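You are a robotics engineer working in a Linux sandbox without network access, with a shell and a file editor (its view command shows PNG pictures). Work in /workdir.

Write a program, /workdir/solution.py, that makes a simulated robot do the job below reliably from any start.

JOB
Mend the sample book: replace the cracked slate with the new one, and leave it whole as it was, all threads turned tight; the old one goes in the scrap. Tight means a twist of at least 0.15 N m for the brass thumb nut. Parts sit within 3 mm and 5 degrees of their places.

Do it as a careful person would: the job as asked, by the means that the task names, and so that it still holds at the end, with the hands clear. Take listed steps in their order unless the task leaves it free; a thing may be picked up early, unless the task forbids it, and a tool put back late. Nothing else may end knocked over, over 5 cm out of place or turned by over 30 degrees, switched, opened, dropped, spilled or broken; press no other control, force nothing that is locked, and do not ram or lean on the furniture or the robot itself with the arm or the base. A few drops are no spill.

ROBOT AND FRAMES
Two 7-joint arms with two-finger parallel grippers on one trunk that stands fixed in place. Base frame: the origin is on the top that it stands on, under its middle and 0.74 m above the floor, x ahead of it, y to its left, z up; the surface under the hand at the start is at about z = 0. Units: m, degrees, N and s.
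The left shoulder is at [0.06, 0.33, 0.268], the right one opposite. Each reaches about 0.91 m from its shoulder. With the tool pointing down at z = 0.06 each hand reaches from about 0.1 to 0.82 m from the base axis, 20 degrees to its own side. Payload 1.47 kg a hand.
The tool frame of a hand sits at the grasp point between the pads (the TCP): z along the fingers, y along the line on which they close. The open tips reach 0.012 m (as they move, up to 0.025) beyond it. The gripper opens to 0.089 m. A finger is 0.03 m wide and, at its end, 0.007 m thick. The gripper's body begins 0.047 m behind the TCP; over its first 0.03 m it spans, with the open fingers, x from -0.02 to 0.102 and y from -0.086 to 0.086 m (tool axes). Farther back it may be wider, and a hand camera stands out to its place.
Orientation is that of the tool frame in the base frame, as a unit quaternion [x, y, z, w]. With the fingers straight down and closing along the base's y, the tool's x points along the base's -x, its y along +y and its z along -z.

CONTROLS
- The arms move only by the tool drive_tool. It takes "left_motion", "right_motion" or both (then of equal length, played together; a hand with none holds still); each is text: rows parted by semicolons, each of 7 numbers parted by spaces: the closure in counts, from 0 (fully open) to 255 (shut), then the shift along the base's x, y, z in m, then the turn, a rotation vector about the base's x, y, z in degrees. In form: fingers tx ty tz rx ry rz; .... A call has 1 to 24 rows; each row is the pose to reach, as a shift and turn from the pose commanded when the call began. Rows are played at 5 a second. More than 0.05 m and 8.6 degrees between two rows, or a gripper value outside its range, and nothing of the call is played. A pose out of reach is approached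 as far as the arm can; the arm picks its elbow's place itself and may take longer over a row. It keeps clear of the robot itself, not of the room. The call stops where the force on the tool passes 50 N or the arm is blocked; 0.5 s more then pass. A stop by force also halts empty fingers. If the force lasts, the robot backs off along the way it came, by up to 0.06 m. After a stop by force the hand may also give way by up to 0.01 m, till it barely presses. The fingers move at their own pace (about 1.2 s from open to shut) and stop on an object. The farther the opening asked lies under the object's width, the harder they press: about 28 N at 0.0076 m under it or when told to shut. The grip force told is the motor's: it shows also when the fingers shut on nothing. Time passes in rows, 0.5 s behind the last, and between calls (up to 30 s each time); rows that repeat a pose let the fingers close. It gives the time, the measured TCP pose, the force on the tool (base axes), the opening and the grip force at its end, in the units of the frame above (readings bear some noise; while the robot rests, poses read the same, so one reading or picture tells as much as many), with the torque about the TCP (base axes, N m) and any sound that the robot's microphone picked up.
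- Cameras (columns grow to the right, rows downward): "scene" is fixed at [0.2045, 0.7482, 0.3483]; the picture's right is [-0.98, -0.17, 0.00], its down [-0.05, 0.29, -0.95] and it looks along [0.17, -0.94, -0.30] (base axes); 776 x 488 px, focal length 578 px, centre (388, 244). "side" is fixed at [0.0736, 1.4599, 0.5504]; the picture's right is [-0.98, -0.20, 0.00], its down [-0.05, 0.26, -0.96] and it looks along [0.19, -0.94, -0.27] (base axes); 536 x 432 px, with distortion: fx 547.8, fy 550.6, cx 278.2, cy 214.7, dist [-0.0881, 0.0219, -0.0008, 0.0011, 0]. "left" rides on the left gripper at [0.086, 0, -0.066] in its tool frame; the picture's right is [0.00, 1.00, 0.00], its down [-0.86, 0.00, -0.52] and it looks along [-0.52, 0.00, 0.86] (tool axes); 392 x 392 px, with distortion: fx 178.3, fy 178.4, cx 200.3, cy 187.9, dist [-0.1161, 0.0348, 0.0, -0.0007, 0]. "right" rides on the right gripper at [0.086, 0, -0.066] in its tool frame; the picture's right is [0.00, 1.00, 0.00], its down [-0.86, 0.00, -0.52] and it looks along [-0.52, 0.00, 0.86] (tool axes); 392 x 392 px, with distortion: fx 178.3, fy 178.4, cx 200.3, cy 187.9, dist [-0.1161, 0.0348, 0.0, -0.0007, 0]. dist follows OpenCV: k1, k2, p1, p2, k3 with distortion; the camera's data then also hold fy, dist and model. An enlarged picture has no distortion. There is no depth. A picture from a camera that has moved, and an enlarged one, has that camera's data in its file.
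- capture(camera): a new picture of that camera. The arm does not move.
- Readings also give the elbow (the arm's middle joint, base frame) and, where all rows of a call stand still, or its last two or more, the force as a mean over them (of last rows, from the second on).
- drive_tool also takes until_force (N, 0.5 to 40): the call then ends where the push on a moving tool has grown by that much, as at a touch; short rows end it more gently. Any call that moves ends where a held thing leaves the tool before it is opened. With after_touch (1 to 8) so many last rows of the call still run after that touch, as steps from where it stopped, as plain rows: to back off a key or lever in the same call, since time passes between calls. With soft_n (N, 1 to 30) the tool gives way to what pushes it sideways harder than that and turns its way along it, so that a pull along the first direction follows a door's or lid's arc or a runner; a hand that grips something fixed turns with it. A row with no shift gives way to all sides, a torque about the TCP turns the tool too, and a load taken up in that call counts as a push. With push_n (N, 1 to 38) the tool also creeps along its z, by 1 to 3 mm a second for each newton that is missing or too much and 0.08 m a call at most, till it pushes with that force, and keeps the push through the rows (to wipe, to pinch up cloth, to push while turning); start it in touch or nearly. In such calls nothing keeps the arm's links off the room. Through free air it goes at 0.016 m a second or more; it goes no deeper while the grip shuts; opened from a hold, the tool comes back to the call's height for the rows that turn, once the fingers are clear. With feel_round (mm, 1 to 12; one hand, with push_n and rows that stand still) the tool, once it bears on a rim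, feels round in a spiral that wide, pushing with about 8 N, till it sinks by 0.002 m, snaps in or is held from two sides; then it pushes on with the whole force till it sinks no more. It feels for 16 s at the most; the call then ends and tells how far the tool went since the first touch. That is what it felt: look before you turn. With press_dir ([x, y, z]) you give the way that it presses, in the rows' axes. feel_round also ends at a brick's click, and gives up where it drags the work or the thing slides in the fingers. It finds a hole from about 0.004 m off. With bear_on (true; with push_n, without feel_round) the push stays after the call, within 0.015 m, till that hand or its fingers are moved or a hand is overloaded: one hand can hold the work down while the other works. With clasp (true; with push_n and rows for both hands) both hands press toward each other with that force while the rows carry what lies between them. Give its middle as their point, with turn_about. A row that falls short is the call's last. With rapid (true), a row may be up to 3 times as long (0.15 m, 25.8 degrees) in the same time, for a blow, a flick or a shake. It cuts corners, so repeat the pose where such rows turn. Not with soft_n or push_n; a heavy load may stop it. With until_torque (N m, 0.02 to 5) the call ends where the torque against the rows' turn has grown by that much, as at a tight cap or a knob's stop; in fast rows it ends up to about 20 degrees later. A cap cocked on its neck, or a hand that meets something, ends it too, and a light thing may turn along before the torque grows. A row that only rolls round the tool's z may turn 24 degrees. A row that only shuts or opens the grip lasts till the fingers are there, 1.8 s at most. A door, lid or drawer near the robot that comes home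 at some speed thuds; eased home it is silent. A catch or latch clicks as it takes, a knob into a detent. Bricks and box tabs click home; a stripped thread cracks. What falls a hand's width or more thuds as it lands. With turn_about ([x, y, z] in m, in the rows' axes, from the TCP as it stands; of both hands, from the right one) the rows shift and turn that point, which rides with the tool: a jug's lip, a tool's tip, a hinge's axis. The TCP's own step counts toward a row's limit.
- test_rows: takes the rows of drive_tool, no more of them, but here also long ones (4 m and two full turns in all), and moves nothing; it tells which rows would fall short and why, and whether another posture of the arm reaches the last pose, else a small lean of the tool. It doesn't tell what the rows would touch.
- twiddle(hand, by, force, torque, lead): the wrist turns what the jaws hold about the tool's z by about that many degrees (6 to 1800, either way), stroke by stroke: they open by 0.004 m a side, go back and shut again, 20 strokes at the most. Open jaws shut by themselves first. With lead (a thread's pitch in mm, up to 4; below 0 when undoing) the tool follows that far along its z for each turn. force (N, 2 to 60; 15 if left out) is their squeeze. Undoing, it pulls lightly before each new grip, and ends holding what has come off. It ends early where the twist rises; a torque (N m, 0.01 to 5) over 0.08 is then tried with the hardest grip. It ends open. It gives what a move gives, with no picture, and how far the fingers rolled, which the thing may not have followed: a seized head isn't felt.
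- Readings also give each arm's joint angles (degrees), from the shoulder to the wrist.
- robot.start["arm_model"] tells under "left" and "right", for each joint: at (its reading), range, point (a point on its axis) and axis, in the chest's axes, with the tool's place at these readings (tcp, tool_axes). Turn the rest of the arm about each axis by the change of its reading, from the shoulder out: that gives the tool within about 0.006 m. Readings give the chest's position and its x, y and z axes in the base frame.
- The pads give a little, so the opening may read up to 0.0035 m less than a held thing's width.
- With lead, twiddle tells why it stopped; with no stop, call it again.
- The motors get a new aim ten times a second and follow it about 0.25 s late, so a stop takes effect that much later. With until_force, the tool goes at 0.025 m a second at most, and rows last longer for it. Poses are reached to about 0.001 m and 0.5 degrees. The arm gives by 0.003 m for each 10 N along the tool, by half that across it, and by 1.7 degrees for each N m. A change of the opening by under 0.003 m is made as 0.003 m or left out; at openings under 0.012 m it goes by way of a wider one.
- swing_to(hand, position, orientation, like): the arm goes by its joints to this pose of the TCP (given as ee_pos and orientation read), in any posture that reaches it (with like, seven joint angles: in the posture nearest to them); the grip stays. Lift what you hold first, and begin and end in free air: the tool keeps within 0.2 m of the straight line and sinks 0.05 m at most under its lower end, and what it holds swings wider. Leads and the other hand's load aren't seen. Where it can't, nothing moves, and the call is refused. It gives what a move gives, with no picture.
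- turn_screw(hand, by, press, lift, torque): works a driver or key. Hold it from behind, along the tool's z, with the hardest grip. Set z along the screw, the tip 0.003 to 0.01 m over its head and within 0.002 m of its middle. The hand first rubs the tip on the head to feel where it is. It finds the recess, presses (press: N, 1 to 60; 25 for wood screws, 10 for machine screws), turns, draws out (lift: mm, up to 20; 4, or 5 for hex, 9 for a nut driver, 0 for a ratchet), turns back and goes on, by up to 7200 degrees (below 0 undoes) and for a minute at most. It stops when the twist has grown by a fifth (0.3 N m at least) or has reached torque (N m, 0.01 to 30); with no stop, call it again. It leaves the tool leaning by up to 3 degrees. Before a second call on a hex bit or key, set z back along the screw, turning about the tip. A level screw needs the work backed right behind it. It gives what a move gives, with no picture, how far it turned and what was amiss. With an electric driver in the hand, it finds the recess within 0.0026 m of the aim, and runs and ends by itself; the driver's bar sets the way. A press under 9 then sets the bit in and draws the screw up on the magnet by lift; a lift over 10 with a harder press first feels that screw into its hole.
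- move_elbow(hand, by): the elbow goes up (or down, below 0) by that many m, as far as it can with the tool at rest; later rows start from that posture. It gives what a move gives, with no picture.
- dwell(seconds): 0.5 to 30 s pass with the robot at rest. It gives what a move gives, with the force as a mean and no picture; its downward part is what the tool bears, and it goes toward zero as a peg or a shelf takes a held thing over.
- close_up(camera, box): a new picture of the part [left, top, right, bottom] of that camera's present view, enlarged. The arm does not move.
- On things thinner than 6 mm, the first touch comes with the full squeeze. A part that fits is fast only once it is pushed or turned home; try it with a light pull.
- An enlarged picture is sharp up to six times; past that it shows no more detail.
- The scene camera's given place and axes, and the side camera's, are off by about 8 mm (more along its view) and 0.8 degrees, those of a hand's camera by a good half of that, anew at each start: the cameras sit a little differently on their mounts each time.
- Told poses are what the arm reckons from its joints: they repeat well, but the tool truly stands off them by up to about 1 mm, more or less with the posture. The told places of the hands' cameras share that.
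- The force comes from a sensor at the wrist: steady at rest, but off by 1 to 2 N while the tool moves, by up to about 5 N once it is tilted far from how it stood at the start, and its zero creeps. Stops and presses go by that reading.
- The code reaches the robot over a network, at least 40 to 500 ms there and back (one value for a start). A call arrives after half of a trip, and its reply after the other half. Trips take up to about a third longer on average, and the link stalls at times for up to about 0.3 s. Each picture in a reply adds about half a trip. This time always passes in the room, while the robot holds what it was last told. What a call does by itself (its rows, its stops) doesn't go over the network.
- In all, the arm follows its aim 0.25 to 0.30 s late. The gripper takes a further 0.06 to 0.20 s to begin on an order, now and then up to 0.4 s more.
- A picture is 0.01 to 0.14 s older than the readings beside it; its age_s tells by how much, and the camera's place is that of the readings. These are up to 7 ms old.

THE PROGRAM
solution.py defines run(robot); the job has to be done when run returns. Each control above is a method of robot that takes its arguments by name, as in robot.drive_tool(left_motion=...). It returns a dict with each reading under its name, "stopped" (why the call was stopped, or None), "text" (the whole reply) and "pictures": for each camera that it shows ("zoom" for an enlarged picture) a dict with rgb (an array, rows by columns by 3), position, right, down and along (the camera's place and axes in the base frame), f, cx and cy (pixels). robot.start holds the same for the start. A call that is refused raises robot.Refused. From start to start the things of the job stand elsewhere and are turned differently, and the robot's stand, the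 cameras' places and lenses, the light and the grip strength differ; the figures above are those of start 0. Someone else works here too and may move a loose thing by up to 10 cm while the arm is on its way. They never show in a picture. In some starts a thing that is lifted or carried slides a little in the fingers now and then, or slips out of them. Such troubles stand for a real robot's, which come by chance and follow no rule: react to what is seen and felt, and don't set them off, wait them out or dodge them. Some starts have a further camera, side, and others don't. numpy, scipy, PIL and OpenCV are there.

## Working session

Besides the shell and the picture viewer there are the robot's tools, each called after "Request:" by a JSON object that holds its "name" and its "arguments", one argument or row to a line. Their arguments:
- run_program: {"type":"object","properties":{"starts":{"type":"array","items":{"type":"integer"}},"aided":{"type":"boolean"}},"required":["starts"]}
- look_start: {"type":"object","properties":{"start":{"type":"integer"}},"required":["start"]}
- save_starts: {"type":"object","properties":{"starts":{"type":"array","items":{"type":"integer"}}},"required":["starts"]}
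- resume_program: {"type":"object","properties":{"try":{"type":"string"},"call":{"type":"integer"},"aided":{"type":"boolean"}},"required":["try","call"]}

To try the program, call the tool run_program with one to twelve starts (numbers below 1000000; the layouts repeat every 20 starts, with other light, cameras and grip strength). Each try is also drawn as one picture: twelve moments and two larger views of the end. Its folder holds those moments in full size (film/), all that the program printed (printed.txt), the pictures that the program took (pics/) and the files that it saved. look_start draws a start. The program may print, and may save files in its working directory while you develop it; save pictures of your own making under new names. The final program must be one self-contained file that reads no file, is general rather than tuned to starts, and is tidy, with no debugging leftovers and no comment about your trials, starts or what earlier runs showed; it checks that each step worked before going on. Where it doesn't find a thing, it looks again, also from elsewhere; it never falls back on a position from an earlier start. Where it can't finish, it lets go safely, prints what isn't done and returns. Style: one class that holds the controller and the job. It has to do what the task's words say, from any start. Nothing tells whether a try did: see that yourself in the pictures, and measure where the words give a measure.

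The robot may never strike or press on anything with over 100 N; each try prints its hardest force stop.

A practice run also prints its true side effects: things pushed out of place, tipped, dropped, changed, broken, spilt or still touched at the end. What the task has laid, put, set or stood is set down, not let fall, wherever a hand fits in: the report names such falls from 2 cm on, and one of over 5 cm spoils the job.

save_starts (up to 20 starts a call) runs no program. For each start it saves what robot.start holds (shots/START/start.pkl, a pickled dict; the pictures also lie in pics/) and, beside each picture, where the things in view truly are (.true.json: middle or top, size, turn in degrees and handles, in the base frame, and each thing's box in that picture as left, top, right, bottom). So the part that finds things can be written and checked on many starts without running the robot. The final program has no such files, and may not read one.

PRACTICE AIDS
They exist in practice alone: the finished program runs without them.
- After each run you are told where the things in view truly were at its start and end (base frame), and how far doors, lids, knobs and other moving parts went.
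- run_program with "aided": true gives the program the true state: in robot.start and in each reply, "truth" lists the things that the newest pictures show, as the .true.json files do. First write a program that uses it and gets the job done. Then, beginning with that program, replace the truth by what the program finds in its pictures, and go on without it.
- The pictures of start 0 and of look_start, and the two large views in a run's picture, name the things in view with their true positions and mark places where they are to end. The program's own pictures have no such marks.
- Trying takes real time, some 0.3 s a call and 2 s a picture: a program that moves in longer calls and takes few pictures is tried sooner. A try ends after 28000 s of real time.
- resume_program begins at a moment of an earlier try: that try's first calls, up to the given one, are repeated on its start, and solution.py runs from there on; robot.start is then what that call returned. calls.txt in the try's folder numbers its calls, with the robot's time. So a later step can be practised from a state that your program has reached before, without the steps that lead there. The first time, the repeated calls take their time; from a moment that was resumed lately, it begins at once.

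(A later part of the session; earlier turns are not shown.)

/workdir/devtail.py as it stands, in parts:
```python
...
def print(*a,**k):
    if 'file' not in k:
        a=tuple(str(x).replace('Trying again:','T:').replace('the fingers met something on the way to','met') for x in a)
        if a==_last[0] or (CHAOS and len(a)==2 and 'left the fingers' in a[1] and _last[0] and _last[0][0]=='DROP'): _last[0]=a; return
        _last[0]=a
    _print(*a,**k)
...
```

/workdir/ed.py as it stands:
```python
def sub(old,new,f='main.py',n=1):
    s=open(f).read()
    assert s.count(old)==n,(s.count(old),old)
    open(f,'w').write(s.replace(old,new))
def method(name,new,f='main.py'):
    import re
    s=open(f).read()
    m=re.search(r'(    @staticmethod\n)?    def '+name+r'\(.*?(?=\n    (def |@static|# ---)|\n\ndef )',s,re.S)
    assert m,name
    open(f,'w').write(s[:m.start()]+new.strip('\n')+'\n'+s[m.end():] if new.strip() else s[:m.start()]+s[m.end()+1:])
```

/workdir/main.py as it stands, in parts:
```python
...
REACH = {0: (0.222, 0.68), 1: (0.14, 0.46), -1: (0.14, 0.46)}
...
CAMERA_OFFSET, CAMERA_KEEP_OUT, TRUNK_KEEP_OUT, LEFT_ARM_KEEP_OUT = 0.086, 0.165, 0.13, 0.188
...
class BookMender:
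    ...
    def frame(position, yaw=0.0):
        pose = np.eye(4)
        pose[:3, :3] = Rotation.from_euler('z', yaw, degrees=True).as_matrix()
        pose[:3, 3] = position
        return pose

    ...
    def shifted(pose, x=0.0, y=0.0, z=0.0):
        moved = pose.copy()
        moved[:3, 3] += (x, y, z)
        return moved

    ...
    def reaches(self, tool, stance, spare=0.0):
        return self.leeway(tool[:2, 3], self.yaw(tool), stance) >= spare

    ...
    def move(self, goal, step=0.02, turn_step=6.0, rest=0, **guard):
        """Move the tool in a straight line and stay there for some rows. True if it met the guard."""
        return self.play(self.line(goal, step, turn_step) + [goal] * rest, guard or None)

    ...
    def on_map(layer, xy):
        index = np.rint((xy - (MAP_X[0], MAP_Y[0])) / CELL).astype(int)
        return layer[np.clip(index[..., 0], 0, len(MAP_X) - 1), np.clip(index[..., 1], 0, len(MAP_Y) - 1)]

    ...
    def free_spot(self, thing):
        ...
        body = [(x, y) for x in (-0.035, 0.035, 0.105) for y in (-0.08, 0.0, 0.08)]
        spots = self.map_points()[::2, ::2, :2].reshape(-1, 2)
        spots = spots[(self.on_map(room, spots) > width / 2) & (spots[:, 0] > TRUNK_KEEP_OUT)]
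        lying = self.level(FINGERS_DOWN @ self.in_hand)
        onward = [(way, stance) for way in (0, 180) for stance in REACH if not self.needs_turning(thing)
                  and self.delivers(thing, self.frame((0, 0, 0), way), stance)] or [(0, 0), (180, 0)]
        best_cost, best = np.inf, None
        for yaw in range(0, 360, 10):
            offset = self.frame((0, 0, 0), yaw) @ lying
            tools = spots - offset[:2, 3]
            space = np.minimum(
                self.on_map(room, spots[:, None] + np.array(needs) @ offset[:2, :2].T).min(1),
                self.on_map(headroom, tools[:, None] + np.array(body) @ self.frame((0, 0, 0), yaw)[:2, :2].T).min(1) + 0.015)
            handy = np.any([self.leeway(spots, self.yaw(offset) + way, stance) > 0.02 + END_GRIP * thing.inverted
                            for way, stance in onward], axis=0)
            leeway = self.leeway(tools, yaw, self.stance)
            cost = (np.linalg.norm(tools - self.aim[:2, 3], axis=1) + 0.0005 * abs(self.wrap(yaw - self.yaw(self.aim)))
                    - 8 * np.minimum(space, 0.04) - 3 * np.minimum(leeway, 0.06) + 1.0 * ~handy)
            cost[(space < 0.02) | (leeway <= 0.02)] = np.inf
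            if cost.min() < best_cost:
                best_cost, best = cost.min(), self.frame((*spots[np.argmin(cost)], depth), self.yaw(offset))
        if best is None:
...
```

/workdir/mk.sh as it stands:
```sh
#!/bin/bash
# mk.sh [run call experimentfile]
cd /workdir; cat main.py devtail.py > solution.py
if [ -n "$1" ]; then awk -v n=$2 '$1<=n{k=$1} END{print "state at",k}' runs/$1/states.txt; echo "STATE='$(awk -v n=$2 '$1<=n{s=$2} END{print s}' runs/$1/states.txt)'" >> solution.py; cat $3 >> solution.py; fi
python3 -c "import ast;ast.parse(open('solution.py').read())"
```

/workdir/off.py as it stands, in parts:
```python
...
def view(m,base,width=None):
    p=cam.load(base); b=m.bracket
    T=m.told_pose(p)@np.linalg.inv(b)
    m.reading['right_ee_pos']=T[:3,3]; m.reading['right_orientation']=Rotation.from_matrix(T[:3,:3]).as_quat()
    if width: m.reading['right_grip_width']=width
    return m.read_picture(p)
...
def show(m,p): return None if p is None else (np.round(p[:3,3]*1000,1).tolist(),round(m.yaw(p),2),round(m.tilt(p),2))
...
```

Request:
{"name": "resume_program", "arguments": {
  "try": "055_start3016",
  "call": 381,
  "aided": true
}}

```text
start 3016: the program ran to its end; ended at 830 s after 134 calls; force stops 0; side effects: none; picture: runs/058_start3016/film.png
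truly, at the start (base frame, m): sample book back middle [0.248, -0.123, 0.039], turned -85.0 degrees; cork sample middle [0.248, -0.123, 0.021], turned -85.0 degrees; brick sample middle [0.248, -0.123, 0.031], turned -85.0 degrees; new slate middle [0.265, -0.317, 0.005], turned -176.0 degrees; oak sample middle [0.248, -0.123, 0.051], turned -85.0 degrees; sample book cover middle [0.248, -0.123, 0.061], turned -85.0 degrees; brass thumb nut middle [0.243, -0.063, 0.073], turned -85.0 degrees; cracked slate middle [0.248, -0.123, 0.041], turned -85.0 degrees; scrap top [0.317, 0.133, 0.004], turned -98.0 degrees; sample book leaflet middle [0.647, -0.207, 0.133], turned -85.0 degrees; scrap tray middle [0.317, 0.133, 0.013], turned -98.0 degrees; tape measure middle [0.73, -0.7, 0.033], turned -115.0 degrees
truly, at the end (base frame, m): sample book back middle [0.249, -0.123, 0.039], turned -85.0 degrees; cork sample middle [0.249, -0.123, 0.021], turned -85.0 degrees; brick sample middle [0.249, -0.123, 0.031], turned -85.0 degrees; new slate middle [0.249, -0.123, 0.041], turned -85.0 degrees; oak sample middle [0.248, -0.123, 0.051], turned -85.0 degrees; sample book cover middle [0.249, -0.123, 0.061], turned -85.0 degrees; brass thumb nut middle [0.244, -0.063, 0.073], turned 57.0 degrees; cracked slate middle [0.319, 0.13, 0.009], turned -98.0 degrees; scrap top [0.317, 0.133, 0.004], turned -98.0 degrees; scrap tray middle [0.317, 0.133, 0.013], turned -98.0 degrees; sample book leaflet middle [0.647, -0.207, 0.133], turned -85.0 degrees
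back 40 [-85.0, 88.0] tight True 27 calls [-85.0, 62.0]
back 75 [-85.0, 124.0] tight True 14 calls [-85.0, 59.0]
back 110 [-85.0, 158.0] tight True 18 calls [-85.0, 58.0]
back 143 [-85.0, -169.0] tight True 18 calls [-85.0, 59.0]
back 160 [-85.0, -161.0] tight True 15 calls [-85.0, 57.0]
calls 443 time 830.0
```

```bash
cd /workdir && grep "draw_up" runs/058_start3016/log.txt | sed -E 's/.*M \[[^,]*, [^,]*, ([^]]*)\].*/\1/' | tr '\n' ' '; echo; awk 'length>120{print FNR": "$0}' main.py
```

```text
0.1 0.1 0.08 0.06 0.05 0.05 0.02 -0.03 -0.06 -0.05 0.08 0.09 0.15 0.21 0.17 0.2 0.14 0.25 0.17 0.19 0.18 0.16 0.3 0.1 0.1 0.19 0.16 0.15 0.21 0.23 0.17 0.29 0.07 0.13 0.18 0.17 0.22 0.21 0.23 0.2 0.34 0.15 0.12 0.17 0.21 0.13 0.21 0.36 
179:         posts = ((self.shoulder, CAMERA_KEEP_OUT), (self.shoulder * (1, -1), CAMERA_KEEP_OUT), (0, TRUNK_KEEP_OUT - 0.03))
403:         view.colours = colours - np.float32([*table[:2], np.median(colours[bare, 2]) if bare.mean() > 0.05 else table[2]])
570:         """The pose near guess that best lays the thing's edges on the views'; each edge's points that match and show."""
698:         sides = [np.interp(rows, side[:, 1], side[:, 0]) for side in (hull[:bottom + 1], np.vstack([hull[bottom:], hull[:1]])[::-1])]
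771:             return [floor @ self.frame((x, y, 0), yaw) for x, y in ((0, 0), (0.015, 0), (-0.015, 0)) for yaw in (0, 180)]
797:                 self.on_map(headroom, tools[:, None] + np.array(body) @ self.frame((0, 0, 0), yaw)[:2, :2].T).min(1) + 0.015)
1072:                    for stance in REACH if self.reaches(touch, stance) and self.reaches(self.shifted(touch, *shift), stance)]
1334:             if self.move(self.shifted(goal, z=-0.005 if near else 0.003), step=0.001 if near else 0.003, until_force=4.0):
1503:         """Move a thing with put until a picture shows that it has arrived; at length, dare to reach a little farther."""
```

```bash
cd /workdir && cat > e.py <<'E'
from ed import *
sub("""        posts = ((self.shoulder, CAMERA_KEEP_OUT), (self.shoulder * (1, -1), CAMERA_KEEP_OUT), (0, TRUNK_KEEP_OUT - 0.03))
""","""        posts = ((self.shoulder, CAMERA_KEEP_OUT), (self.shoulder * (1, -1), CAMERA_KEEP_OUT),
                 (0, TRUNK_KEEP_OUT - 0.03))
""")
sub("""        view.colours = colours - np.float32([*table[:2], np.median(colours[bare, 2]) if bare.mean() > 0.05 else table[2]])
""","""        light = np.median(colours[bare, 2]) if bare.mean() > 0.05 else table[2]
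        view.colours = colours - np.float32([*table[:2], light])
""")
sub('''"""The pose near guess that best lays the thing's edges on the views'; each edge's points that match and show."""''',
'''"""The pose near guess that best lays the thing's edges on the views'; per edge, the points matched and seen."""''')
sub("""        sides = [np.interp(rows, side[:, 1], side[:, 0]) for side in (hull[:bottom + 1], np.vstack([hull[bottom:], hull[:1]])[::-1])]
""","""        sides = [np.interp(rows, side[:, 1], side[:, 0])
                 for side in (hull[:bottom + 1], np.vstack([hull[bottom:], hull[:1]])[::-1])]
""")
sub("""            return [floor @ self.frame((x, y, 0), yaw) for x, y in ((0, 0), (0.015, 0), (-0.015, 0)) for yaw in (0, 180)]
""","""            return [floor @ self.frame((x, 0, 0), yaw) for x in (0, 0.015, -0.015) for yaw in (0, 180)]
""")
sub("""            offset = self.frame((0, 0, 0), yaw) @ lying
            tools = spots - offset[:2, 3]
            space = np.minimum(
                self.on_map(room, spots[:, None] + np.array(needs) @ offset[:2, :2].T).min(1),
                self.on_map(headroom, tools[:, None] + np.array(body) @ self.frame((0, 0, 0), yaw)[:2, :2].T).min(1) + 0.015)
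""","""            hand = self.frame((0, 0, 0), yaw)
            offset = hand @ lying
            tools = spots - offset[:2, 3]
            space = np.minimum(self.on_map(room, spots[:, None] + needs @ offset[:2, :2].T).min(1),
                               self.on_map(headroom, tools[:, None] + body @ hand[:2, :2].T).min(1) + 0.015)
""")
sub("""                   for stance in REACH if self.reaches(touch, stance) and self.reaches(self.shifted(touch, *shift), stance)]
""","""                   for stance in REACH
                   if self.reaches(touch, stance) and self.reaches(self.shifted(touch, *shift), stance)]
""")
sub("""            if self.move(self.shifted(goal, z=-0.005 if near else 0.003), step=0.001 if near else 0.003, until_force=4.0):
""","""            height, step = (-0.005, 0.001) if near else (0.003, 0.003)
            if self.move(self.shifted(goal, z=height), step=step, until_force=4.0):
""")
sub('''"""Move a thing with put until a picture shows that it has arrived; at length, dare to reach a little farther."""''',
'''"""Move a thing with put until a picture shows that it has arrived; at length, reach a little farther."""''')
E
python3 e.py; awk 'length>120{print FNR": "length}' main.py; python3 -c "
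import numpy as np; print([(1,2),(3,4)] @ np.eye(2))"; cp main.py main_v10.py; ls shots | tr '\n' ' ' | cut -c1-200; ls shots/1009 shots/1009/pics; cat off.py | head -60
```

```text
[[1. 2.]
 [3. 4.]]
0 1 10 1009 11 12 13 14 15 16 17 18 19 2 2000 2001 2002 2003 2004 2005 2006 2007 2008 2009 2010 2011 2012 2013 2014 2015 2016 2017 2018 2020 2021 2022 2023 2024 2025 2026 2027 2028 2029 2030 2031 2032
shots/1009:
pics
start.pkl

shots/1009/pics:
000_left.json
000_left.png
000_left.true.json
000_right.json
000_right.png
000_right.true.json
000_scene.json
000_scene.png
000_scene.true.json
000_side.json
000_side.png
000_side.true.json
import sys,pickle,json,glob,time,zlib,base64,numpy as np,cv2,types
import main,cam
from main import *
np.set_printoptions(precision=4,suppress=True,linewidth=200)
def raw(run,n):
    line=[l for l in open(f'runs/{run}/states.txt') if int(l.split()[0])<=n][-1]
    return pickle.loads(zlib.decompress(base64.b64decode(line.split()[1])))[1]
def load(run,n):
    d=raw(run,n)
    m=BookMender.__new__(BookMender); m.awkward=[]; m.daring=0.0; m.__dict__.update(d); m.reading=dict(d['last']); return m
def old(run,n):
    d=raw(run,n); S=int(run.split('start')[1])%20
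    m=BookMender(types.SimpleNamespace(start=pickle.load(open(f'shots/{S}/start.pkl','rb'))))
    m.reading=dict(d['last']); m.stance=0
    for k in('mount_error','bracket','table_colour'):
        v=d[k]; setattr(m,k,v['right'] if isinstance(v,dict) else v)
    m.free,m.tall=d['free'],d['tall']
    m.top.pose=d['cover'].pose; m.tray.pose=d['tray'].pose; m.new_slate.pose=d['new_slate'].pose; m.nut.pose=d['nut'].pose
    m.d=d
    return m
def view(m,base,width=None):
    p=cam.load(base); b=m.bracket
    T=m.told_pose(p)@np.linalg.inv(b)
    m.reading['right_ee_pos']=T[:3,3]; m.reading['right_orientation']=Rotation.from_matrix(T[:3,:3]).as_quat()
    if width: m.reading['right_grip_width']=width
    return m.read_picture(p)
def draw(m,v,thing,pose,k=2):
    im=cv2.resize(np.uint8(v.rgb[...,::-1]*(0.6+0.4*m.clear_for(v,thing)[...,None])),None,fx=k,fy=k,interpolation=cv2.INTER_CUBIC)
    if pose is not None:
        mk_=m.trace(v,thing,pose,0.002)
        for p in mk_.seen: cv2.circle(im,tuple(int(round((x*k+.5*(k-1))*16)) for x in p),20,(0,255,0),-1,cv2.LINE_AA,4)
        for p in m.project(v,m.carry(pose,m.edges(v,thing.shape,pose)[0])): cv2.circle(im,tuple(int(round((x*k+.5*(k-1))*16)) for x in p),10,(0,0,255),-1,cv2.LINE_AA,4)
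    return im
def show(m,p): return None if p is None else (np.round(p[:3,3]*1000,1).tolist(),round(m.yaw(p),2),round(m.tilt(p),2))
def pic(run,call):
    mine=[int(l.split()[0]) for l in open(f'runs/{run}/log.txt') if l[0].isdigit() and l.split()[1]=='PIC']
    kinds=[l.split()[-1] for l in open(f'runs/{run}/calls.txt') if l.split()[-1] in('close_up','capture')]
    k=len(kinds)-len(mine)+mine.index(call); assert kinds[k]=='close_up'
    zs=sorted(glob.glob(f'runs/{run}/pics/*_zoom.png'),key=lambda p:int(p.split('/')[-1].split('_')[0]))
    return zs[len(zs)-kinds[k:].count('close_up')][:-4]
def at(run,call):
    m=load(run,call-1)
    for t in m.things+[m.top]:
        if not hasattr(t,'inverted'): t.inverted=False
    return m,view(m,pic(run,call))
def wire(m,v,shape,pose,k=1,col=(0,255,0)):
    im=np.uint8(v.rgb[...,::-1]).copy()
    if pose is not None:
        p=m.project(v,m.carry(pose,m.vertices(shape))); n=len(p)//2
        for a in range(n):
            for i,j,c in((a,(a+1)%n,col),(a,a+n,(0,0,255))): cv2.line(im,tuple(np.int32(p[i]*16)),tuple(np.int32(p[j]*16)),c,1,cv2.LINE_AA,4)
    return im
```

View /workdir/runs/038_start1009/film.png

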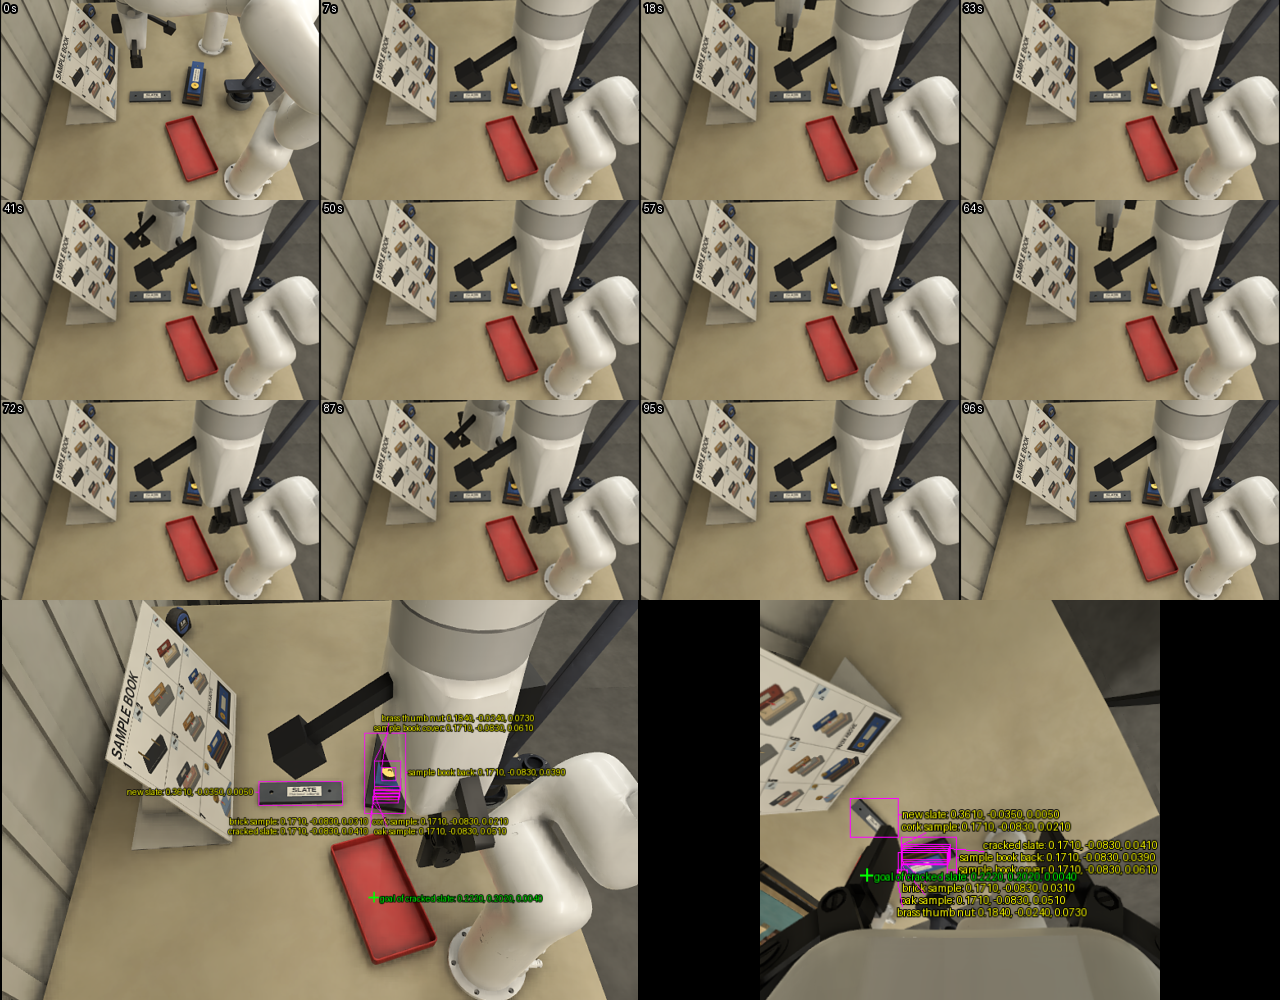

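```bash
cd /workdir && ls runs/038_start1009/pics | head -30 | tr '\n' ' '; python3 -c "
import cv2,numpy as np,glob
fs=sorted(glob.glob('runs/038_start1009/pics/*right.png'))[:4]+sorted(glob.glob('runs/038_start1009/pics/*zoom.png'))[:2]
ims=[cv2.resize(cv2.imread(f),(392,392)) for f in fs]
while len(ims)<6: ims.append(ims[0]*0)
cv2.imwrite('v/a.png',np.vstack([np.hstack(ims[:3]),np.hstack(ims[3:6])]))
"
```

```text
000_left.json 000_left.png 000_right.json 000_right.png 000_scene.json 000_scene.png 000_side.json 000_side.png 005_right.json 005_right.png 008_right.json 008_right.png 011_right.json 011_right.png 014_right.json 014_right.png 017_right.json 017_right.png 020_right.json 020_right.png 023_right.json 023_right.png 026_right.json 026_right.png 029_right.json 029_right.png 032_right.json 032_right.png 035_right.json 035_right.png 
```

View /workdir/v/a.png

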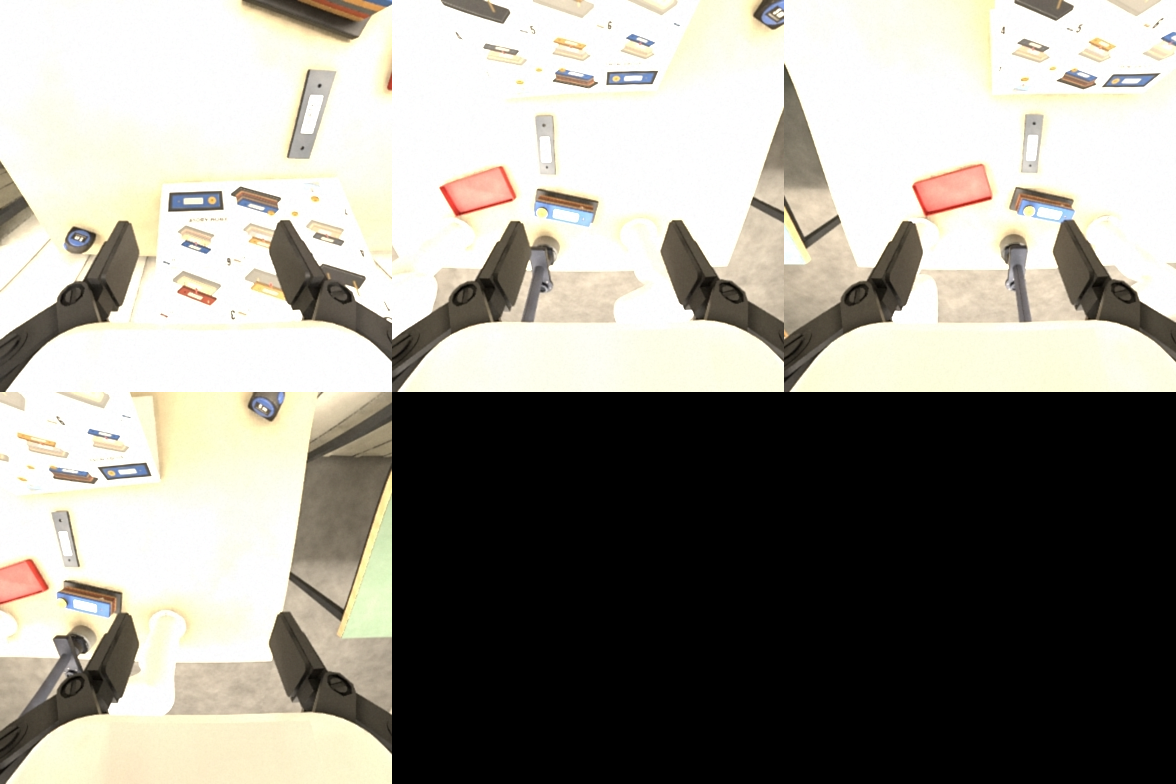

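```bash
cd /workdir && ./mk.sh
```

```text
(no output)
```

Request:
{"name": "run_program", "arguments": {
  "starts": [3020,3021,3022,3024,3025,3026,3027,3029,3030,3034,3037,3038],
  "aided": false
}}

```text
start 3020: the program ran to its end; ended at 742 s after 444 calls; force stops 0; side effects: none; picture: runs/059_start3020/film.png
truly, at the start (base frame, m): sample book back middle [0.386, -0.144, 0.039], turned -132.0 degrees; cork sample middle [0.386, -0.144, 0.021], turned -132.0 degrees; brick sample middle [0.386, -0.144, 0.031], turned -132.0 degrees; new slate middle [0.276, -0.374, 0.005], turned 157.0 degrees; oak sample middle [0.386, -0.144, 0.051], turned -132.0 degrees; sample book cover middle [0.386, -0.144, 0.061], turned -132.0 degrees; brass thumb nut middle [0.427, -0.099, 0.073], turned -132.0 degrees; cracked slate middle [0.386, -0.144, 0.041], turned -132.0 degrees; scrap top [0.359, 0.162, 0.004], turned -107.0 degrees; scrap tray middle [0.359, 0.162, 0.013], turned -107.0 degrees; sample book leaflet middle [0.656, -0.11, 0.133], turned -104.0 degrees
truly, at the end (base frame, m): sample book back middle [0.385, -0.143, 0.039], turned -131.0 degrees; cork sample middle [0.386, -0.143, 0.021], turned -131.0 degrees; brick sample middle [0.386, -0.143, 0.031], turned -131.0 degrees; new slate middle [0.386, -0.143, 0.041], turned -132.0 degrees; oak sample middle [0.386, -0.143, 0.051], turned -131.0 degrees; sample book cover middle [0.386, -0.143, 0.061], turned -131.0 degrees; brass thumb nut middle [0.425, -0.098, 0.073], turned 11.0 degrees; cracked slate middle [0.357, 0.161, 0.009], turned -107.0 degrees; scrap top [0.359, 0.162, 0.004], turned -107.0 degrees; sample book leaflet middle [0.656, -0.11,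 0.133], turned -104.0 degrees; scrap tray middle [0.359, 0.162, 0.013], turned -107.0 degrees
T: the cover left the fingers
T: the new slate left the fingers
The book is mended.
calls 444 time 741.9

start 3021: the program ran to its end; ended at 732 s after 392 calls; force stops 0; side effects: none; picture: runs/059_start3021/film.png
truly, at the start (base frame, m): sample book back middle [0.449, -0.022, 0.039], turned -111.0 degrees; cork sample middle [0.449, -0.022, 0.021], turned -111.0 degrees; brick sample middle [0.449, -0.022, 0.031], turned -111.0 degrees; new slate middle [0.18, -0.165, 0.005], turned -85.0 degrees; oak sample middle [0.449, -0.022, 0.051], turned -111.0 degrees; sample book cover middle [0.449, -0.022, 0.061], turned -111.0 degrees; brass thumb nut middle [0.471, 0.034, 0.073], turned -111.0 degrees; cracked slate middle [0.449, -0.022, 0.041], turned -111.0 degrees; scrap top [0.254, 0.089, 0.004], turned -103.0 degrees; sample book leaflet middle [0.671, -0.046, 0.133], turned -84.0 degrees; scrap tray middle [0.254, 0.089, 0.013], turned -103.0 degrees
truly, at the end (base frame, m): sample book back middle [0.448, -0.02, 0.039], turned -110.0 degrees; cork sample middle [0.448, -0.02, 0.021], turned -110.0 degrees; brick sample middle [0.448, -0.02, 0.031], turned -110.0 degrees; new slate middle [0.448, -0.021, 0.041], turned -110.0 degrees; oak sample middle [0.448, -0.02, 0.051], turned -110.0 degrees; sample book cover middle [0.448, -0.02, 0.061], turned -110.0 degrees; brass thumb nut middle [0.469, 0.036, 0.073], turned 28.0 degrees; cracked slate middle [0.252, 0.089, 0.009], turned -102.0 degrees; scrap top [0.254, 0.089, 0.004], turned -103.0 degrees; sample book leaflet middle [0.671, -0.046, 0.133], turned -84.0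 degrees; scrap tray middle [0.254, 0.089, 0.013], turned -103.0 degrees
T: the sample left the fingers
T: the new slate left the fingers
The book is mended.
calls 392 time 731.5

start 3022: the program ran to its end; ended at 667 s after 400 calls; force stops 0; side effects: none; picture: runs/059_start3022/film.png
truly, at the start (base frame, m): sample book back middle [0.255, -0.207, 0.039], turned -160.0 degrees; cork sample middle [0.255, -0.207, 0.021], turned -160.0 degrees; brick sample middle [0.255, -0.207, 0.031], turned -160.0 degrees; new slate middle [0.282, -0.39, 0.005], turned 108.0 degrees; oak sample middle [0.255, -0.207, 0.051], turned -160.0 degrees; sample book cover middle [0.255, -0.207, 0.061], turned -160.0 degrees; brass thumb nut middle [0.312, -0.187, 0.073], turned -160.0 degrees; cracked slate middle [0.255, -0.207, 0.041], turned -160.0 degrees; scrap top [0.236, 0.165, 0.004], turned -74.0 degrees; sample book leaflet middle [0.563, -0.027, 0.133], turned -103.0 degrees; scrap tray middle [0.236, 0.165, 0.013], turned -74.0 degrees; tape measure middle [0.63, -0.7, 0.033], turned -115.0 degrees
truly, at the end (base frame, m): sample book back middle [0.255, -0.206, 0.039], turned -159.0 degrees; cork sample middle [0.255, -0.206, 0.021], turned -159.0 degrees; brick sample middle [0.255, -0.206, 0.031], turned -159.0 degrees; new slate middle [0.255, -0.206, 0.041], turned -159.0 degrees; oak sample middle [0.255, -0.206, 0.051], turned -159.0 degrees; sample book cover middle [0.255, -0.206, 0.061], turned -160.0 degrees; brass thumb nut middle [0.311, -0.185, 0.073], turned -42.0 degrees; cracked slate middle [0.236, 0.163, 0.009], turned -73.0 degrees; scrap top [0.236, 0.165, 0.004], turned -74.0 degrees; sample book leaflet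 middle [0.563, -0.027, 0.133], turned -103.0 degrees; scrap tray middle [0.236, 0.165, 0.013], turned -74.0 degrees
T: the sample does not go home
The book is mended.
calls 400 time 666.5

start 3024: the program ran to its end; ended at 693 s after 396 calls; force stops 0; side effects: none; picture: runs/059_start3024/film.png
truly, at the start (base frame, m): sample book back middle [0.193, -0.188, 0.039], turned -93.0 degrees; cork sample middle [0.193, -0.188, 0.021], turned -93.0 degrees; brick sample middle [0.193, -0.188, 0.031], turned -93.0 degrees; new slate middle [0.345, -0.288, 0.005], turned -110.0 degrees; oak sample middle [0.193, -0.188, 0.051], turned -93.0 degrees; sample book cover middle [0.193, -0.188, 0.061], turned -93.0 degrees; brass thumb nut middle [0.196, -0.128, 0.073], turned -93.0 degrees; cracked slate middle [0.193, -0.188, 0.041], turned -93.0 degrees; scrap top [0.326, 0.061, 0.004], turned -103.0 degrees; scrap tray middle [0.326, 0.061, 0.013], turned -103.0 degrees; sample book leaflet middle [0.609, -0.197, 0.133], turned -77.0 degrees
truly, at the end (base frame, m): sample book back middle [0.192, -0.187, 0.039], turned -93.0 degrees; cork sample middle [0.192, -0.187, 0.021], turned -93.0 degrees; brick sample middle [0.192, -0.187, 0.031], turned -93.0 degrees; new slate middle [0.192, -0.188, 0.041], turned -93.0 degrees; oak sample middle [0.192, -0.187, 0.051], turned -93.0 degrees; sample book cover middle [0.192, -0.188, 0.061], turned -93.0 degrees; brass thumb nut middle [0.195, -0.127, 0.073], turned 55.0 degrees; cracked slate middle [0.324, 0.046, 0.009], turned -103.0 degrees; scrap top [0.326, 0.061, 0.004], turned -103.0 degrees; scrap tray middle [0.326, 0.061, 0.013], turned -103.0 degrees; sample book leaflet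 middle [0.609, -0.197, 0.133], turned -77.0 degrees
T: the cover left the fingers
The book is mended.
calls 396 time 693.3

start 3025: the program ran to its end; ended at 729 s after 408 calls; force stops 0; side effects: none; picture: runs/059_start3025/film.png
truly, at the start (base frame, m): sample book back middle [0.272, -0.234, 0.039], turned -139.0 degrees; cork sample middle [0.272, -0.234, 0.021], turned -139.0 degrees; brick sample middle [0.272, -0.234, 0.031], turned -139.0 degrees; new slate middle [0.209, -0.483, 0.005], turned 45.0 degrees; oak sample middle [0.272, -0.234, 0.051], turned -139.0 degrees; sample book cover middle [0.272, -0.234, 0.061], turned -139.0 degrees; brass thumb nut middle [0.317, -0.194, 0.073], turned -139.0 degrees; cracked slate middle [0.272, -0.234, 0.041], turned -139.0 degrees; scrap top [0.177, 0.068, 0.004], turned -99.0 degrees; sample book leaflet middle [0.553, -0.317, 0.133], turned -96.0 degrees; scrap tray middle [0.177, 0.068, 0.013], turned -99.0 degrees
truly, at the end (base frame, m): sample book back middle [0.273, -0.233, 0.039], turned -138.0 degrees; cork sample middle [0.273, -0.233, 0.021], turned -138.0 degrees; brick sample middle [0.273, -0.233, 0.031], turned -138.0 degrees; new slate middle [0.273, -0.233, 0.041], turned -138.0 degrees; oak sample middle [0.273, -0.233, 0.051], turned -138.0 degrees; sample book cover middle [0.273, -0.233, 0.061], turned -138.0 degrees; brass thumb nut middle [0.318, -0.193, 0.073], turned -35.0 degrees; cracked slate middle [0.176, 0.067, 0.009], turned -99.0 degrees; scrap top [0.177, 0.068, 0.004], turned -99.0 degrees; sample book leaflet middle [0.553, -0.317, 0.133], turned -96.0 degrees; scrap tray middle [0.177, 0.068, 0.013], turned -99.0 degrees
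T: the cracked slate left the fingers
T: met the new slate
The book is mended.
calls 408 time 729.0

start 3026: the program ran to its end; ended at 758 s after 328 calls; force stops 0; side effects: none; picture: runs/059_start3026/film.png
truly, at the start (base frame, m): sample book back middle [0.317, -0.246, 0.039], turned -38.0 degrees; cork sample middle [0.317, -0.246, 0.021], turned -38.0 degrees; brick sample middle [0.317, -0.246, 0.031], turned -38.0 degrees; new slate middle [0.259, -0.479, 0.005], turned -140.0 degrees; oak sample middle [0.317, -0.246, 0.051], turned -38.0 degrees; sample book cover middle [0.317, -0.246, 0.061], turned -38.0 degrees; brass thumb nut middle [0.27, -0.208, 0.073], turned -38.0 degrees; cracked slate middle [0.317, -0.246, 0.041], turned -38.0 degrees; scrap top [0.326, 0.018, 0.004], turned -74.0 degrees; scrap tray middle [0.326, 0.018, 0.013], turned -74.0 degrees; sample book leaflet middle [0.605, -0.375, 0.133], turned -94.0 degrees
truly, at the end (base frame, m): sample book back middle [0.317, -0.246, 0.039], turned -38.0 degrees; cork sample middle [0.317, -0.246, 0.021], turned -38.0 degrees; brick sample middle [0.317, -0.246, 0.031], turned -38.0 degrees; new slate middle [0.259, -0.479, 0.005], turned -140.0 degrees; oak sample middle [0.37, -0.521, 0.005], turned -110.0 degrees; sample book cover middle [0.477, -0.035, 0.005], turned -62.0 degrees; brass thumb nut middle [0.421, -0.131, 0.007], turned 57.0 degrees; cracked slate middle [0.168, -0.005, 0.005], turned -91.0 degrees; scrap top [0.112, -0.007, 0.011], turned -90.0 degrees; scrap tray middle [0.111, -0.007, 0.02], turned -90.0 degrees
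T: the cover left the fingers
T: the cracked slate left the fingers
T: the cracked slate is out of reach
T: the arm fell short of its aim
Traceback (most recent call last):
  File "solution.py", line 1693, in mend
    try: super().mend()
         ~~~~~~~~~~~~^^
  File "solution.py", line 1561, in mend
    self.bring(self.cracked_slate, self.is_scrapped, self.scrap_plate)
    ~~~~~~~~~~^^^^^^^^^^^^^^^^^^^^^^^^^^^^^^^^^^^^^^^^^^^^^^^^^^^^^^^^
  File "solution.py", line 1522, in bring
    self.attempt(step, tries=20)
    ~~~~~~~~~~~~^^^^^^^^^^^^^^^^
  File "solution.py", line 1664, in attempt
    def attempt(s,step,tries=4): return super().attempt(step,tries)
                                        ~~~~~~~~~~~~~~~^^^^^^^^^^^^
  File "solution.py", line 1505, in attempt
    raise TimeoutError('a step failed %d times' % tries)
TimeoutError: a step failed 20 times
Stopped: a step failed 20 times
Not done: the cracked slate is not in the scrap; the new slate is not in the book; the book is not closed; the nut is not tight
calls 328 time 757.4

start 3027: the program ran to its end; ended at 744 s after 443 calls; force stops 0; side effects: none; picture: runs/059_start3027/film.png
truly, at the start (base frame, m): sample book back middle [0.211, -0.052, 0.039], turned -86.0 degrees; cork sample middle [0.211, -0.052, 0.021], turned -86.0 degrees; brick sample middle [0.211, -0.052, 0.031], turned -86.0 degrees; new slate middle [0.258, -0.379, 0.005], turned -177.0 degrees; oak sample middle [0.211, -0.052, 0.051], turned -86.0 degrees; sample book cover middle [0.211, -0.052, 0.061], turned -86.0 degrees; brass thumb nut middle [0.207, 0.008, 0.073], turned -86.0 degrees; cracked slate middle [0.211, -0.052, 0.041], turned -86.0 degrees; scrap top [0.422, 0.077, 0.004],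 turned -122.0 degrees; scrap tray middle [0.422, 0.077, 0.013], turned -122.0 degrees; sample book leaflet middle [0.652, -0.19, 0.133], turned -92.0 degrees
truly, at the end (base frame, m): sample book back middle [0.21, -0.053, 0.039], turned -85.0 degrees; cork sample middle [0.21, -0.053, 0.021], turned -85.0 degrees; brick sample middle [0.21, -0.053, 0.031], turned -85.0 degrees; new slate middle [0.21, -0.053, 0.041], turned -85.0 degrees; oak sample middle [0.21, -0.053, 0.051], turned -85.0 degrees; sample book cover middle [0.21, -0.053, 0.061], turned -85.0 degrees; brass thumb nut middle [0.204, 0.006, 0.073], turned 28.0 degrees; cracked slate middle [0.424, 0.076, 0.009], turned -122.0 degrees; scrap top [0.422, 0.077, 0.004], turned -122.0 degrees; scrap tray middle [0.422, 0.077, 0.013], turned -122.0 degrees
T: the sample left the fingers
T: the cover left the fingers
The book is mended.
calls 443 time 743.8

start 3029: the program ran to its end; ended at 672 s after 413 calls; force stops 0; side effects: none; picture: runs/059_start3029/film.png
truly, at the start (base frame, m): sample book back middle [0.171, -0.083, 0.039], turned -103.0 degrees; cork sample middle [0.171, -0.083, 0.021], turned -103.0 degrees; brick sample middle [0.171, -0.083, 0.031], turned -103.0 degrees; new slate middle [0.361, -0.035, 0.005], turned 179.0 degrees; oak sample middle [0.171, -0.083, 0.051], turned -103.0 degrees; sample book cover middle [0.171, -0.083, 0.061], turned -103.0 degrees; brass thumb nut middle [0.184, -0.024, 0.073], turned -103.0 degrees; cracked slate middle [0.171, -0.083, 0.041], turned -103.0 degrees; scrap top [0.222, 0.202, 0.004], turned -75.0 degrees; sample book leaflet middle [0.599, -0.127, 0.133], turned -88.0 degrees; scrap tray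 middle [0.222, 0.202, 0.013], turned -75.0 degrees
truly, at the end (base frame, m): sample book back middle [0.17, -0.083, 0.039], turned -103.0 degrees; cork sample middle [0.17, -0.083, 0.021], turned -103.0 degrees; brick sample middle [0.17, -0.083, 0.031], turned -103.0 degrees; new slate middle [0.17, -0.083, 0.041], turned -103.0 degrees; oak sample middle [0.17, -0.083, 0.051], turned -103.0 degrees; sample book cover middle [0.17, -0.082, 0.061], turned -103.0 degrees; brass thumb nut middle [0.183, -0.024, 0.073], turned 43.0 degrees; cracked slate middle [0.222, 0.203, 0.009], turned -75.0 degrees; scrap top [0.223, 0.204, 0.004], turned -75.0 degrees; scrap tray middle [0.223, 0.204, 0.013], turned -75.0 degrees; sample book leaflet middle [0.599, -0.127, 0.133], turned -88.0 degrees
T: something is in the way in the tray
The book is mended.
calls 413 time 672.0

start 3030: the program ran to its end; ended at 654 s after 387 calls; force stops 0; side effects: none; picture: runs/059_start3030/film.png
truly, at the start (base frame, m): sample book back middle [0.273, -0.231, 0.039], turned -88.0 degrees; cork sample middle [0.273, -0.231, 0.021], turned -88.0 degrees; brick sample middle [0.273, -0.231, 0.031], turned -88.0 degrees; new slate middle [0.319, -0.396, 0.005], turned -8.0 degrees; oak sample middle [0.273, -0.231, 0.051], turned -88.0 degrees; sample book cover middle [0.273, -0.231, 0.061], turned -88.0 degrees; brass thumb nut middle [0.271, -0.171, 0.073], turned -88.0 degrees; cracked slate middle [0.273, -0.231, 0.041], turned -88.0 degrees; scrap top [0.513, 0.05, 0.004], turned -99.0 degrees; scrap tray middle [0.513, 0.05, 0.013], turned -99.0 degrees; sample book leaflet middle [0.555, -0.314, 0.133], turned -99.0 degrees
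truly, at the end (base frame, m): sample book back middle [0.274, -0.233, 0.039], turned -89.0 degrees; cork sample middle [0.274, -0.233, 0.021], turned -89.0 degrees; brick sample middle [0.274, -0.233, 0.031], turned -89.0 degrees; new slate middle [0.274, -0.232, 0.041], turned -89.0 degrees; oak sample middle [0.274, -0.232, 0.051], turned -89.0 degrees; sample book cover middle [0.274, -0.232, 0.061], turned -88.0 degrees; brass thumb nut middle [0.272, -0.173, 0.073], turned 3.0 degrees; cracked slate middle [0.515, 0.049, 0.009], turned -100.0 degrees; scrap top [0.513, 0.05, 0.004], turned -99.0 degrees; sample book leaflet middle [0.555, -0.314, 0.133], turned -99.0 degrees; scrap tray middle [0.513, 0.05, 0.013], turned -99.0 degrees
The book is mended.
calls 387 time 654.0

start 3034: the program ran to its end; ended at 885 s after 416 calls; force stops 0; side effects: none; picture: runs/059_start3034/film.png
truly, at the start (base frame, m): sample book back middle [0.236, -0.136, 0.039], turned -150.0 degrees; cork sample middle [0.236, -0.136, 0.021], turned -150.0 degrees; brick sample middle [0.236, -0.136, 0.031], turned -150.0 degrees; new slate middle [0.211, -0.319, 0.005], turned -43.0 degrees; oak sample middle [0.236, -0.136, 0.051], turned -150.0 degrees; sample book cover middle [0.236, -0.136, 0.061], turned -150.0 degrees; brass thumb nut middle [0.288, -0.106, 0.073], turned -150.0 degrees; cracked slate middle [0.236, -0.136, 0.041], turned -150.0 degrees; scrap top [0.307, 0.132, 0.004], turned -106.0 degrees; sample book leaflet middle [0.58, 0.014, 0.133], turned -104.0 degrees; scrap tray middle [0.307, 0.132, 0.013], turned -106.0 degrees
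truly, at the end (base frame, m): sample book back middle [0.237, -0.138, 0.039], turned -151.0 degrees; cork sample middle [0.237, -0.138, 0.021], turned -151.0 degrees; brick sample middle [0.237, -0.138, 0.031], turned -151.0 degrees; new slate middle [0.237, -0.138, 0.041], turned -151.0 degrees; oak sample middle [0.236, -0.138, 0.051], turned -151.0 degrees; sample book cover middle [0.237, -0.138, 0.061], turned -151.0 degrees; brass thumb nut middle [0.289, -0.109, 0.073], turned 26.0 degrees; cracked slate middle [0.307, 0.131, 0.009], turned -106.0 degrees; scrap top [0.307, 0.132, 0.004], turned -106.0 degrees; scrap tray middle [0.307, 0.132, 0.013], turned -106.0 degrees; sample book leaflet middle [0.58, 0.014, 0.133], turned -104.0 degrees
T: the sample left the fingers
The book is mended.
calls 416 time 885.1

start 3037: the program ran to its end; ended at 719 s after 383 calls; force stops 0; side effects: none; picture: runs/059_start3037/film.png
truly, at the start (base frame, m): sample book back middle [0.191, -0.017, 0.039], turned -106.0 degrees; cork sample middle [0.191, -0.017, 0.021], turned -106.0 degrees; brick sample middle [0.191, -0.017, 0.031], turned -106.0 degrees; new slate middle [0.318, -0.244, 0.005], turned 131.0 degrees; oak sample middle [0.191, -0.017, 0.051], turned -106.0 degrees; sample book cover middle [0.191, -0.017, 0.061], turned -106.0 degrees; brass thumb nut middle [0.207, 0.041, 0.073], turned -106.0 degrees; cracked slate middle [0.191, -0.017, 0.041], turned -106.0 degrees; scrap top [0.366, 0.182, 0.004], turned -84.0 degrees; sample book leaflet middle [0.603, -0.107, 0.133], turned -88.0 degrees; scrap tray middle [0.366, 0.182, 0.013], turned -84.0 degrees
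truly, at the end (base frame, m): sample book back middle [0.19, -0.017, 0.039], turned -105.0 degrees; cork sample middle [0.19, -0.017, 0.021], turned -105.0 degrees; brick sample middle [0.19, -0.017, 0.031], turned -105.0 degrees; new slate middle [0.19, -0.017, 0.041], turned -105.0 degrees; oak sample middle [0.19, -0.017, 0.051], turned -106.0 degrees; sample book cover middle [0.19, -0.017, 0.061], turned -106.0 degrees; brass thumb nut middle [0.206, 0.041, 0.073], turned 1.0 degrees; cracked slate middle [0.369, 0.183, 0.009], turned -85.0 degrees; scrap top [0.366, 0.182, 0.004], turned -84.0 degrees; scrap tray middle [0.366, 0.182, 0.013], turned -84.0 degrees; sample book leaflet middle [0.603, -0.107, 0.133], turned -88.0 degrees
The book is mended.
calls 383 time 718.4

start 3038: the program ran to its end; ended at 824 s after 513 calls; force stops 0; side effects: none; picture: runs/059_start3038/film.png
truly, at the start (base frame, m): sample book back middle [0.217, -0.287, 0.039], turned -81.0 degrees; cork sample middle [0.217, -0.287, 0.021], turned -81.0 degrees; brick sample middle [0.217, -0.287, 0.031], turned -81.0 degrees; new slate middle [0.323, -0.214, 0.005], turned -85.0 degrees; oak sample middle [0.217, -0.287, 0.051], turned -81.0 degrees; sample book cover middle [0.217, -0.287, 0.061], turned -81.0 degrees; brass thumb nut middle [0.207, -0.227, 0.073], turned -81.0 degrees; cracked slate middle [0.217, -0.287, 0.041], turned -81.0 degrees; scrap top [0.318, 0.097, 0.004], turned -93.0 degrees; sample book leaflet middle [0.567, -0.097, 0.133], turned -92.0 degrees; scrap tray middle [0.318, 0.097, 0.013], turned -93.0 degrees
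truly, at the end (base frame, m): sample book back middle [0.215, -0.286, 0.039], turned -80.0 degrees; cork sample middle [0.215, -0.286, 0.021], turned -80.0 degrees; brick sample middle [0.215, -0.286, 0.031], turned -80.0 degrees; new slate middle [0.215, -0.286, 0.041], turned -80.0 degrees; oak sample middle [0.215, -0.286, 0.051], turned -80.0 degrees; sample book cover middle [0.215, -0.287, 0.061], turned -80.0 degrees; brass thumb nut middle [0.205, -0.227, 0.073], turned -54.0 degrees; cracked slate middle [0.32, 0.095, 0.009], turned 87.0 degrees; scrap top [0.318, 0.097, 0.004], turned -93.0 degrees; scrap tray middle [0.318, 0.097, 0.013], turned -93.0 degrees; sample book leaflet middle [0.567, -0.097, 0.133], turned -92.0 degrees
The book is mended.
calls 513 time 823.5
```

```bash
cd /workdir; grep -n "NOTE scrap\|NOTE cracked\|RECOVER\|DRAG\|SPOT crack\|SILH" runs/059_start3026/log.txt | cut -c1-120 | head -70
```

```text
155:   RECOVER None
180:   SILHOUETTE cover (413.7 -101.6 26.3 y-47.18 t-8.87,11.72) 15 
245:   NOTE cracked slate (316.5 -245.9 46.0 y-37.66 t-0.00,0.00) moved 0.9 
254:   RECOVER None
262:   NOTE cracked slate (411.3 36.7 -0.3 y-68.20 t1.33,2.87) moved 42.2 
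287:   SILHOUETTE cracked slate (411.2 45.1 14.7 y111.72 t0.04,-25.67) 27 
289:   NOTE cracked slate (411.2 45.1 17.3 y-67.93 t0.06,16.93) moved 8.5 
296:   NOTE scrap tray (324.8 17.4 26.0 y106.52 t0.00,0.00) moved 9.2 
298:   DRAG cracked slate (411.2 45.1 17.3 y-67.93 t0.06,16.93)
338:   NOTE cracked slate (395.9 41.8 16.3 y-72.73 t0.75,3.49) moved 29.4 
351:   SPOT cracked slate (180.0 -10.0 10.0 y-90.05 t-0.00,0.00)
373:   RECOVER None
396:   SILHOUETTE cracked slate (-9.4 -8.1 83.0 y7.08 t19.10,-6.95) 21 
398:   NOTE cracked slate (-15.5 -4.5 91.8 y-173.99 t-19.92,16.22) moved 195.7 
401:   DRAG cracked slate (-15.5 -4.5 91.8 y-173.99 t-19.92,16.22)
402:   RECOVER None
404:   RECOVER None
410:   RECOVER None
415:   RECOVER None
420:   RECOVER None
425:   RECOVER None
430:   RECOVER None
435:   RECOVER None
440:   RECOVER None
446:   RECOVER None
452:   RECOVER None
458:   RECOVER None
464:   RECOVER None
470:   RECOVER None
476:   RECOVER None
482:   RECOVER None
488:   RECOVER None
```

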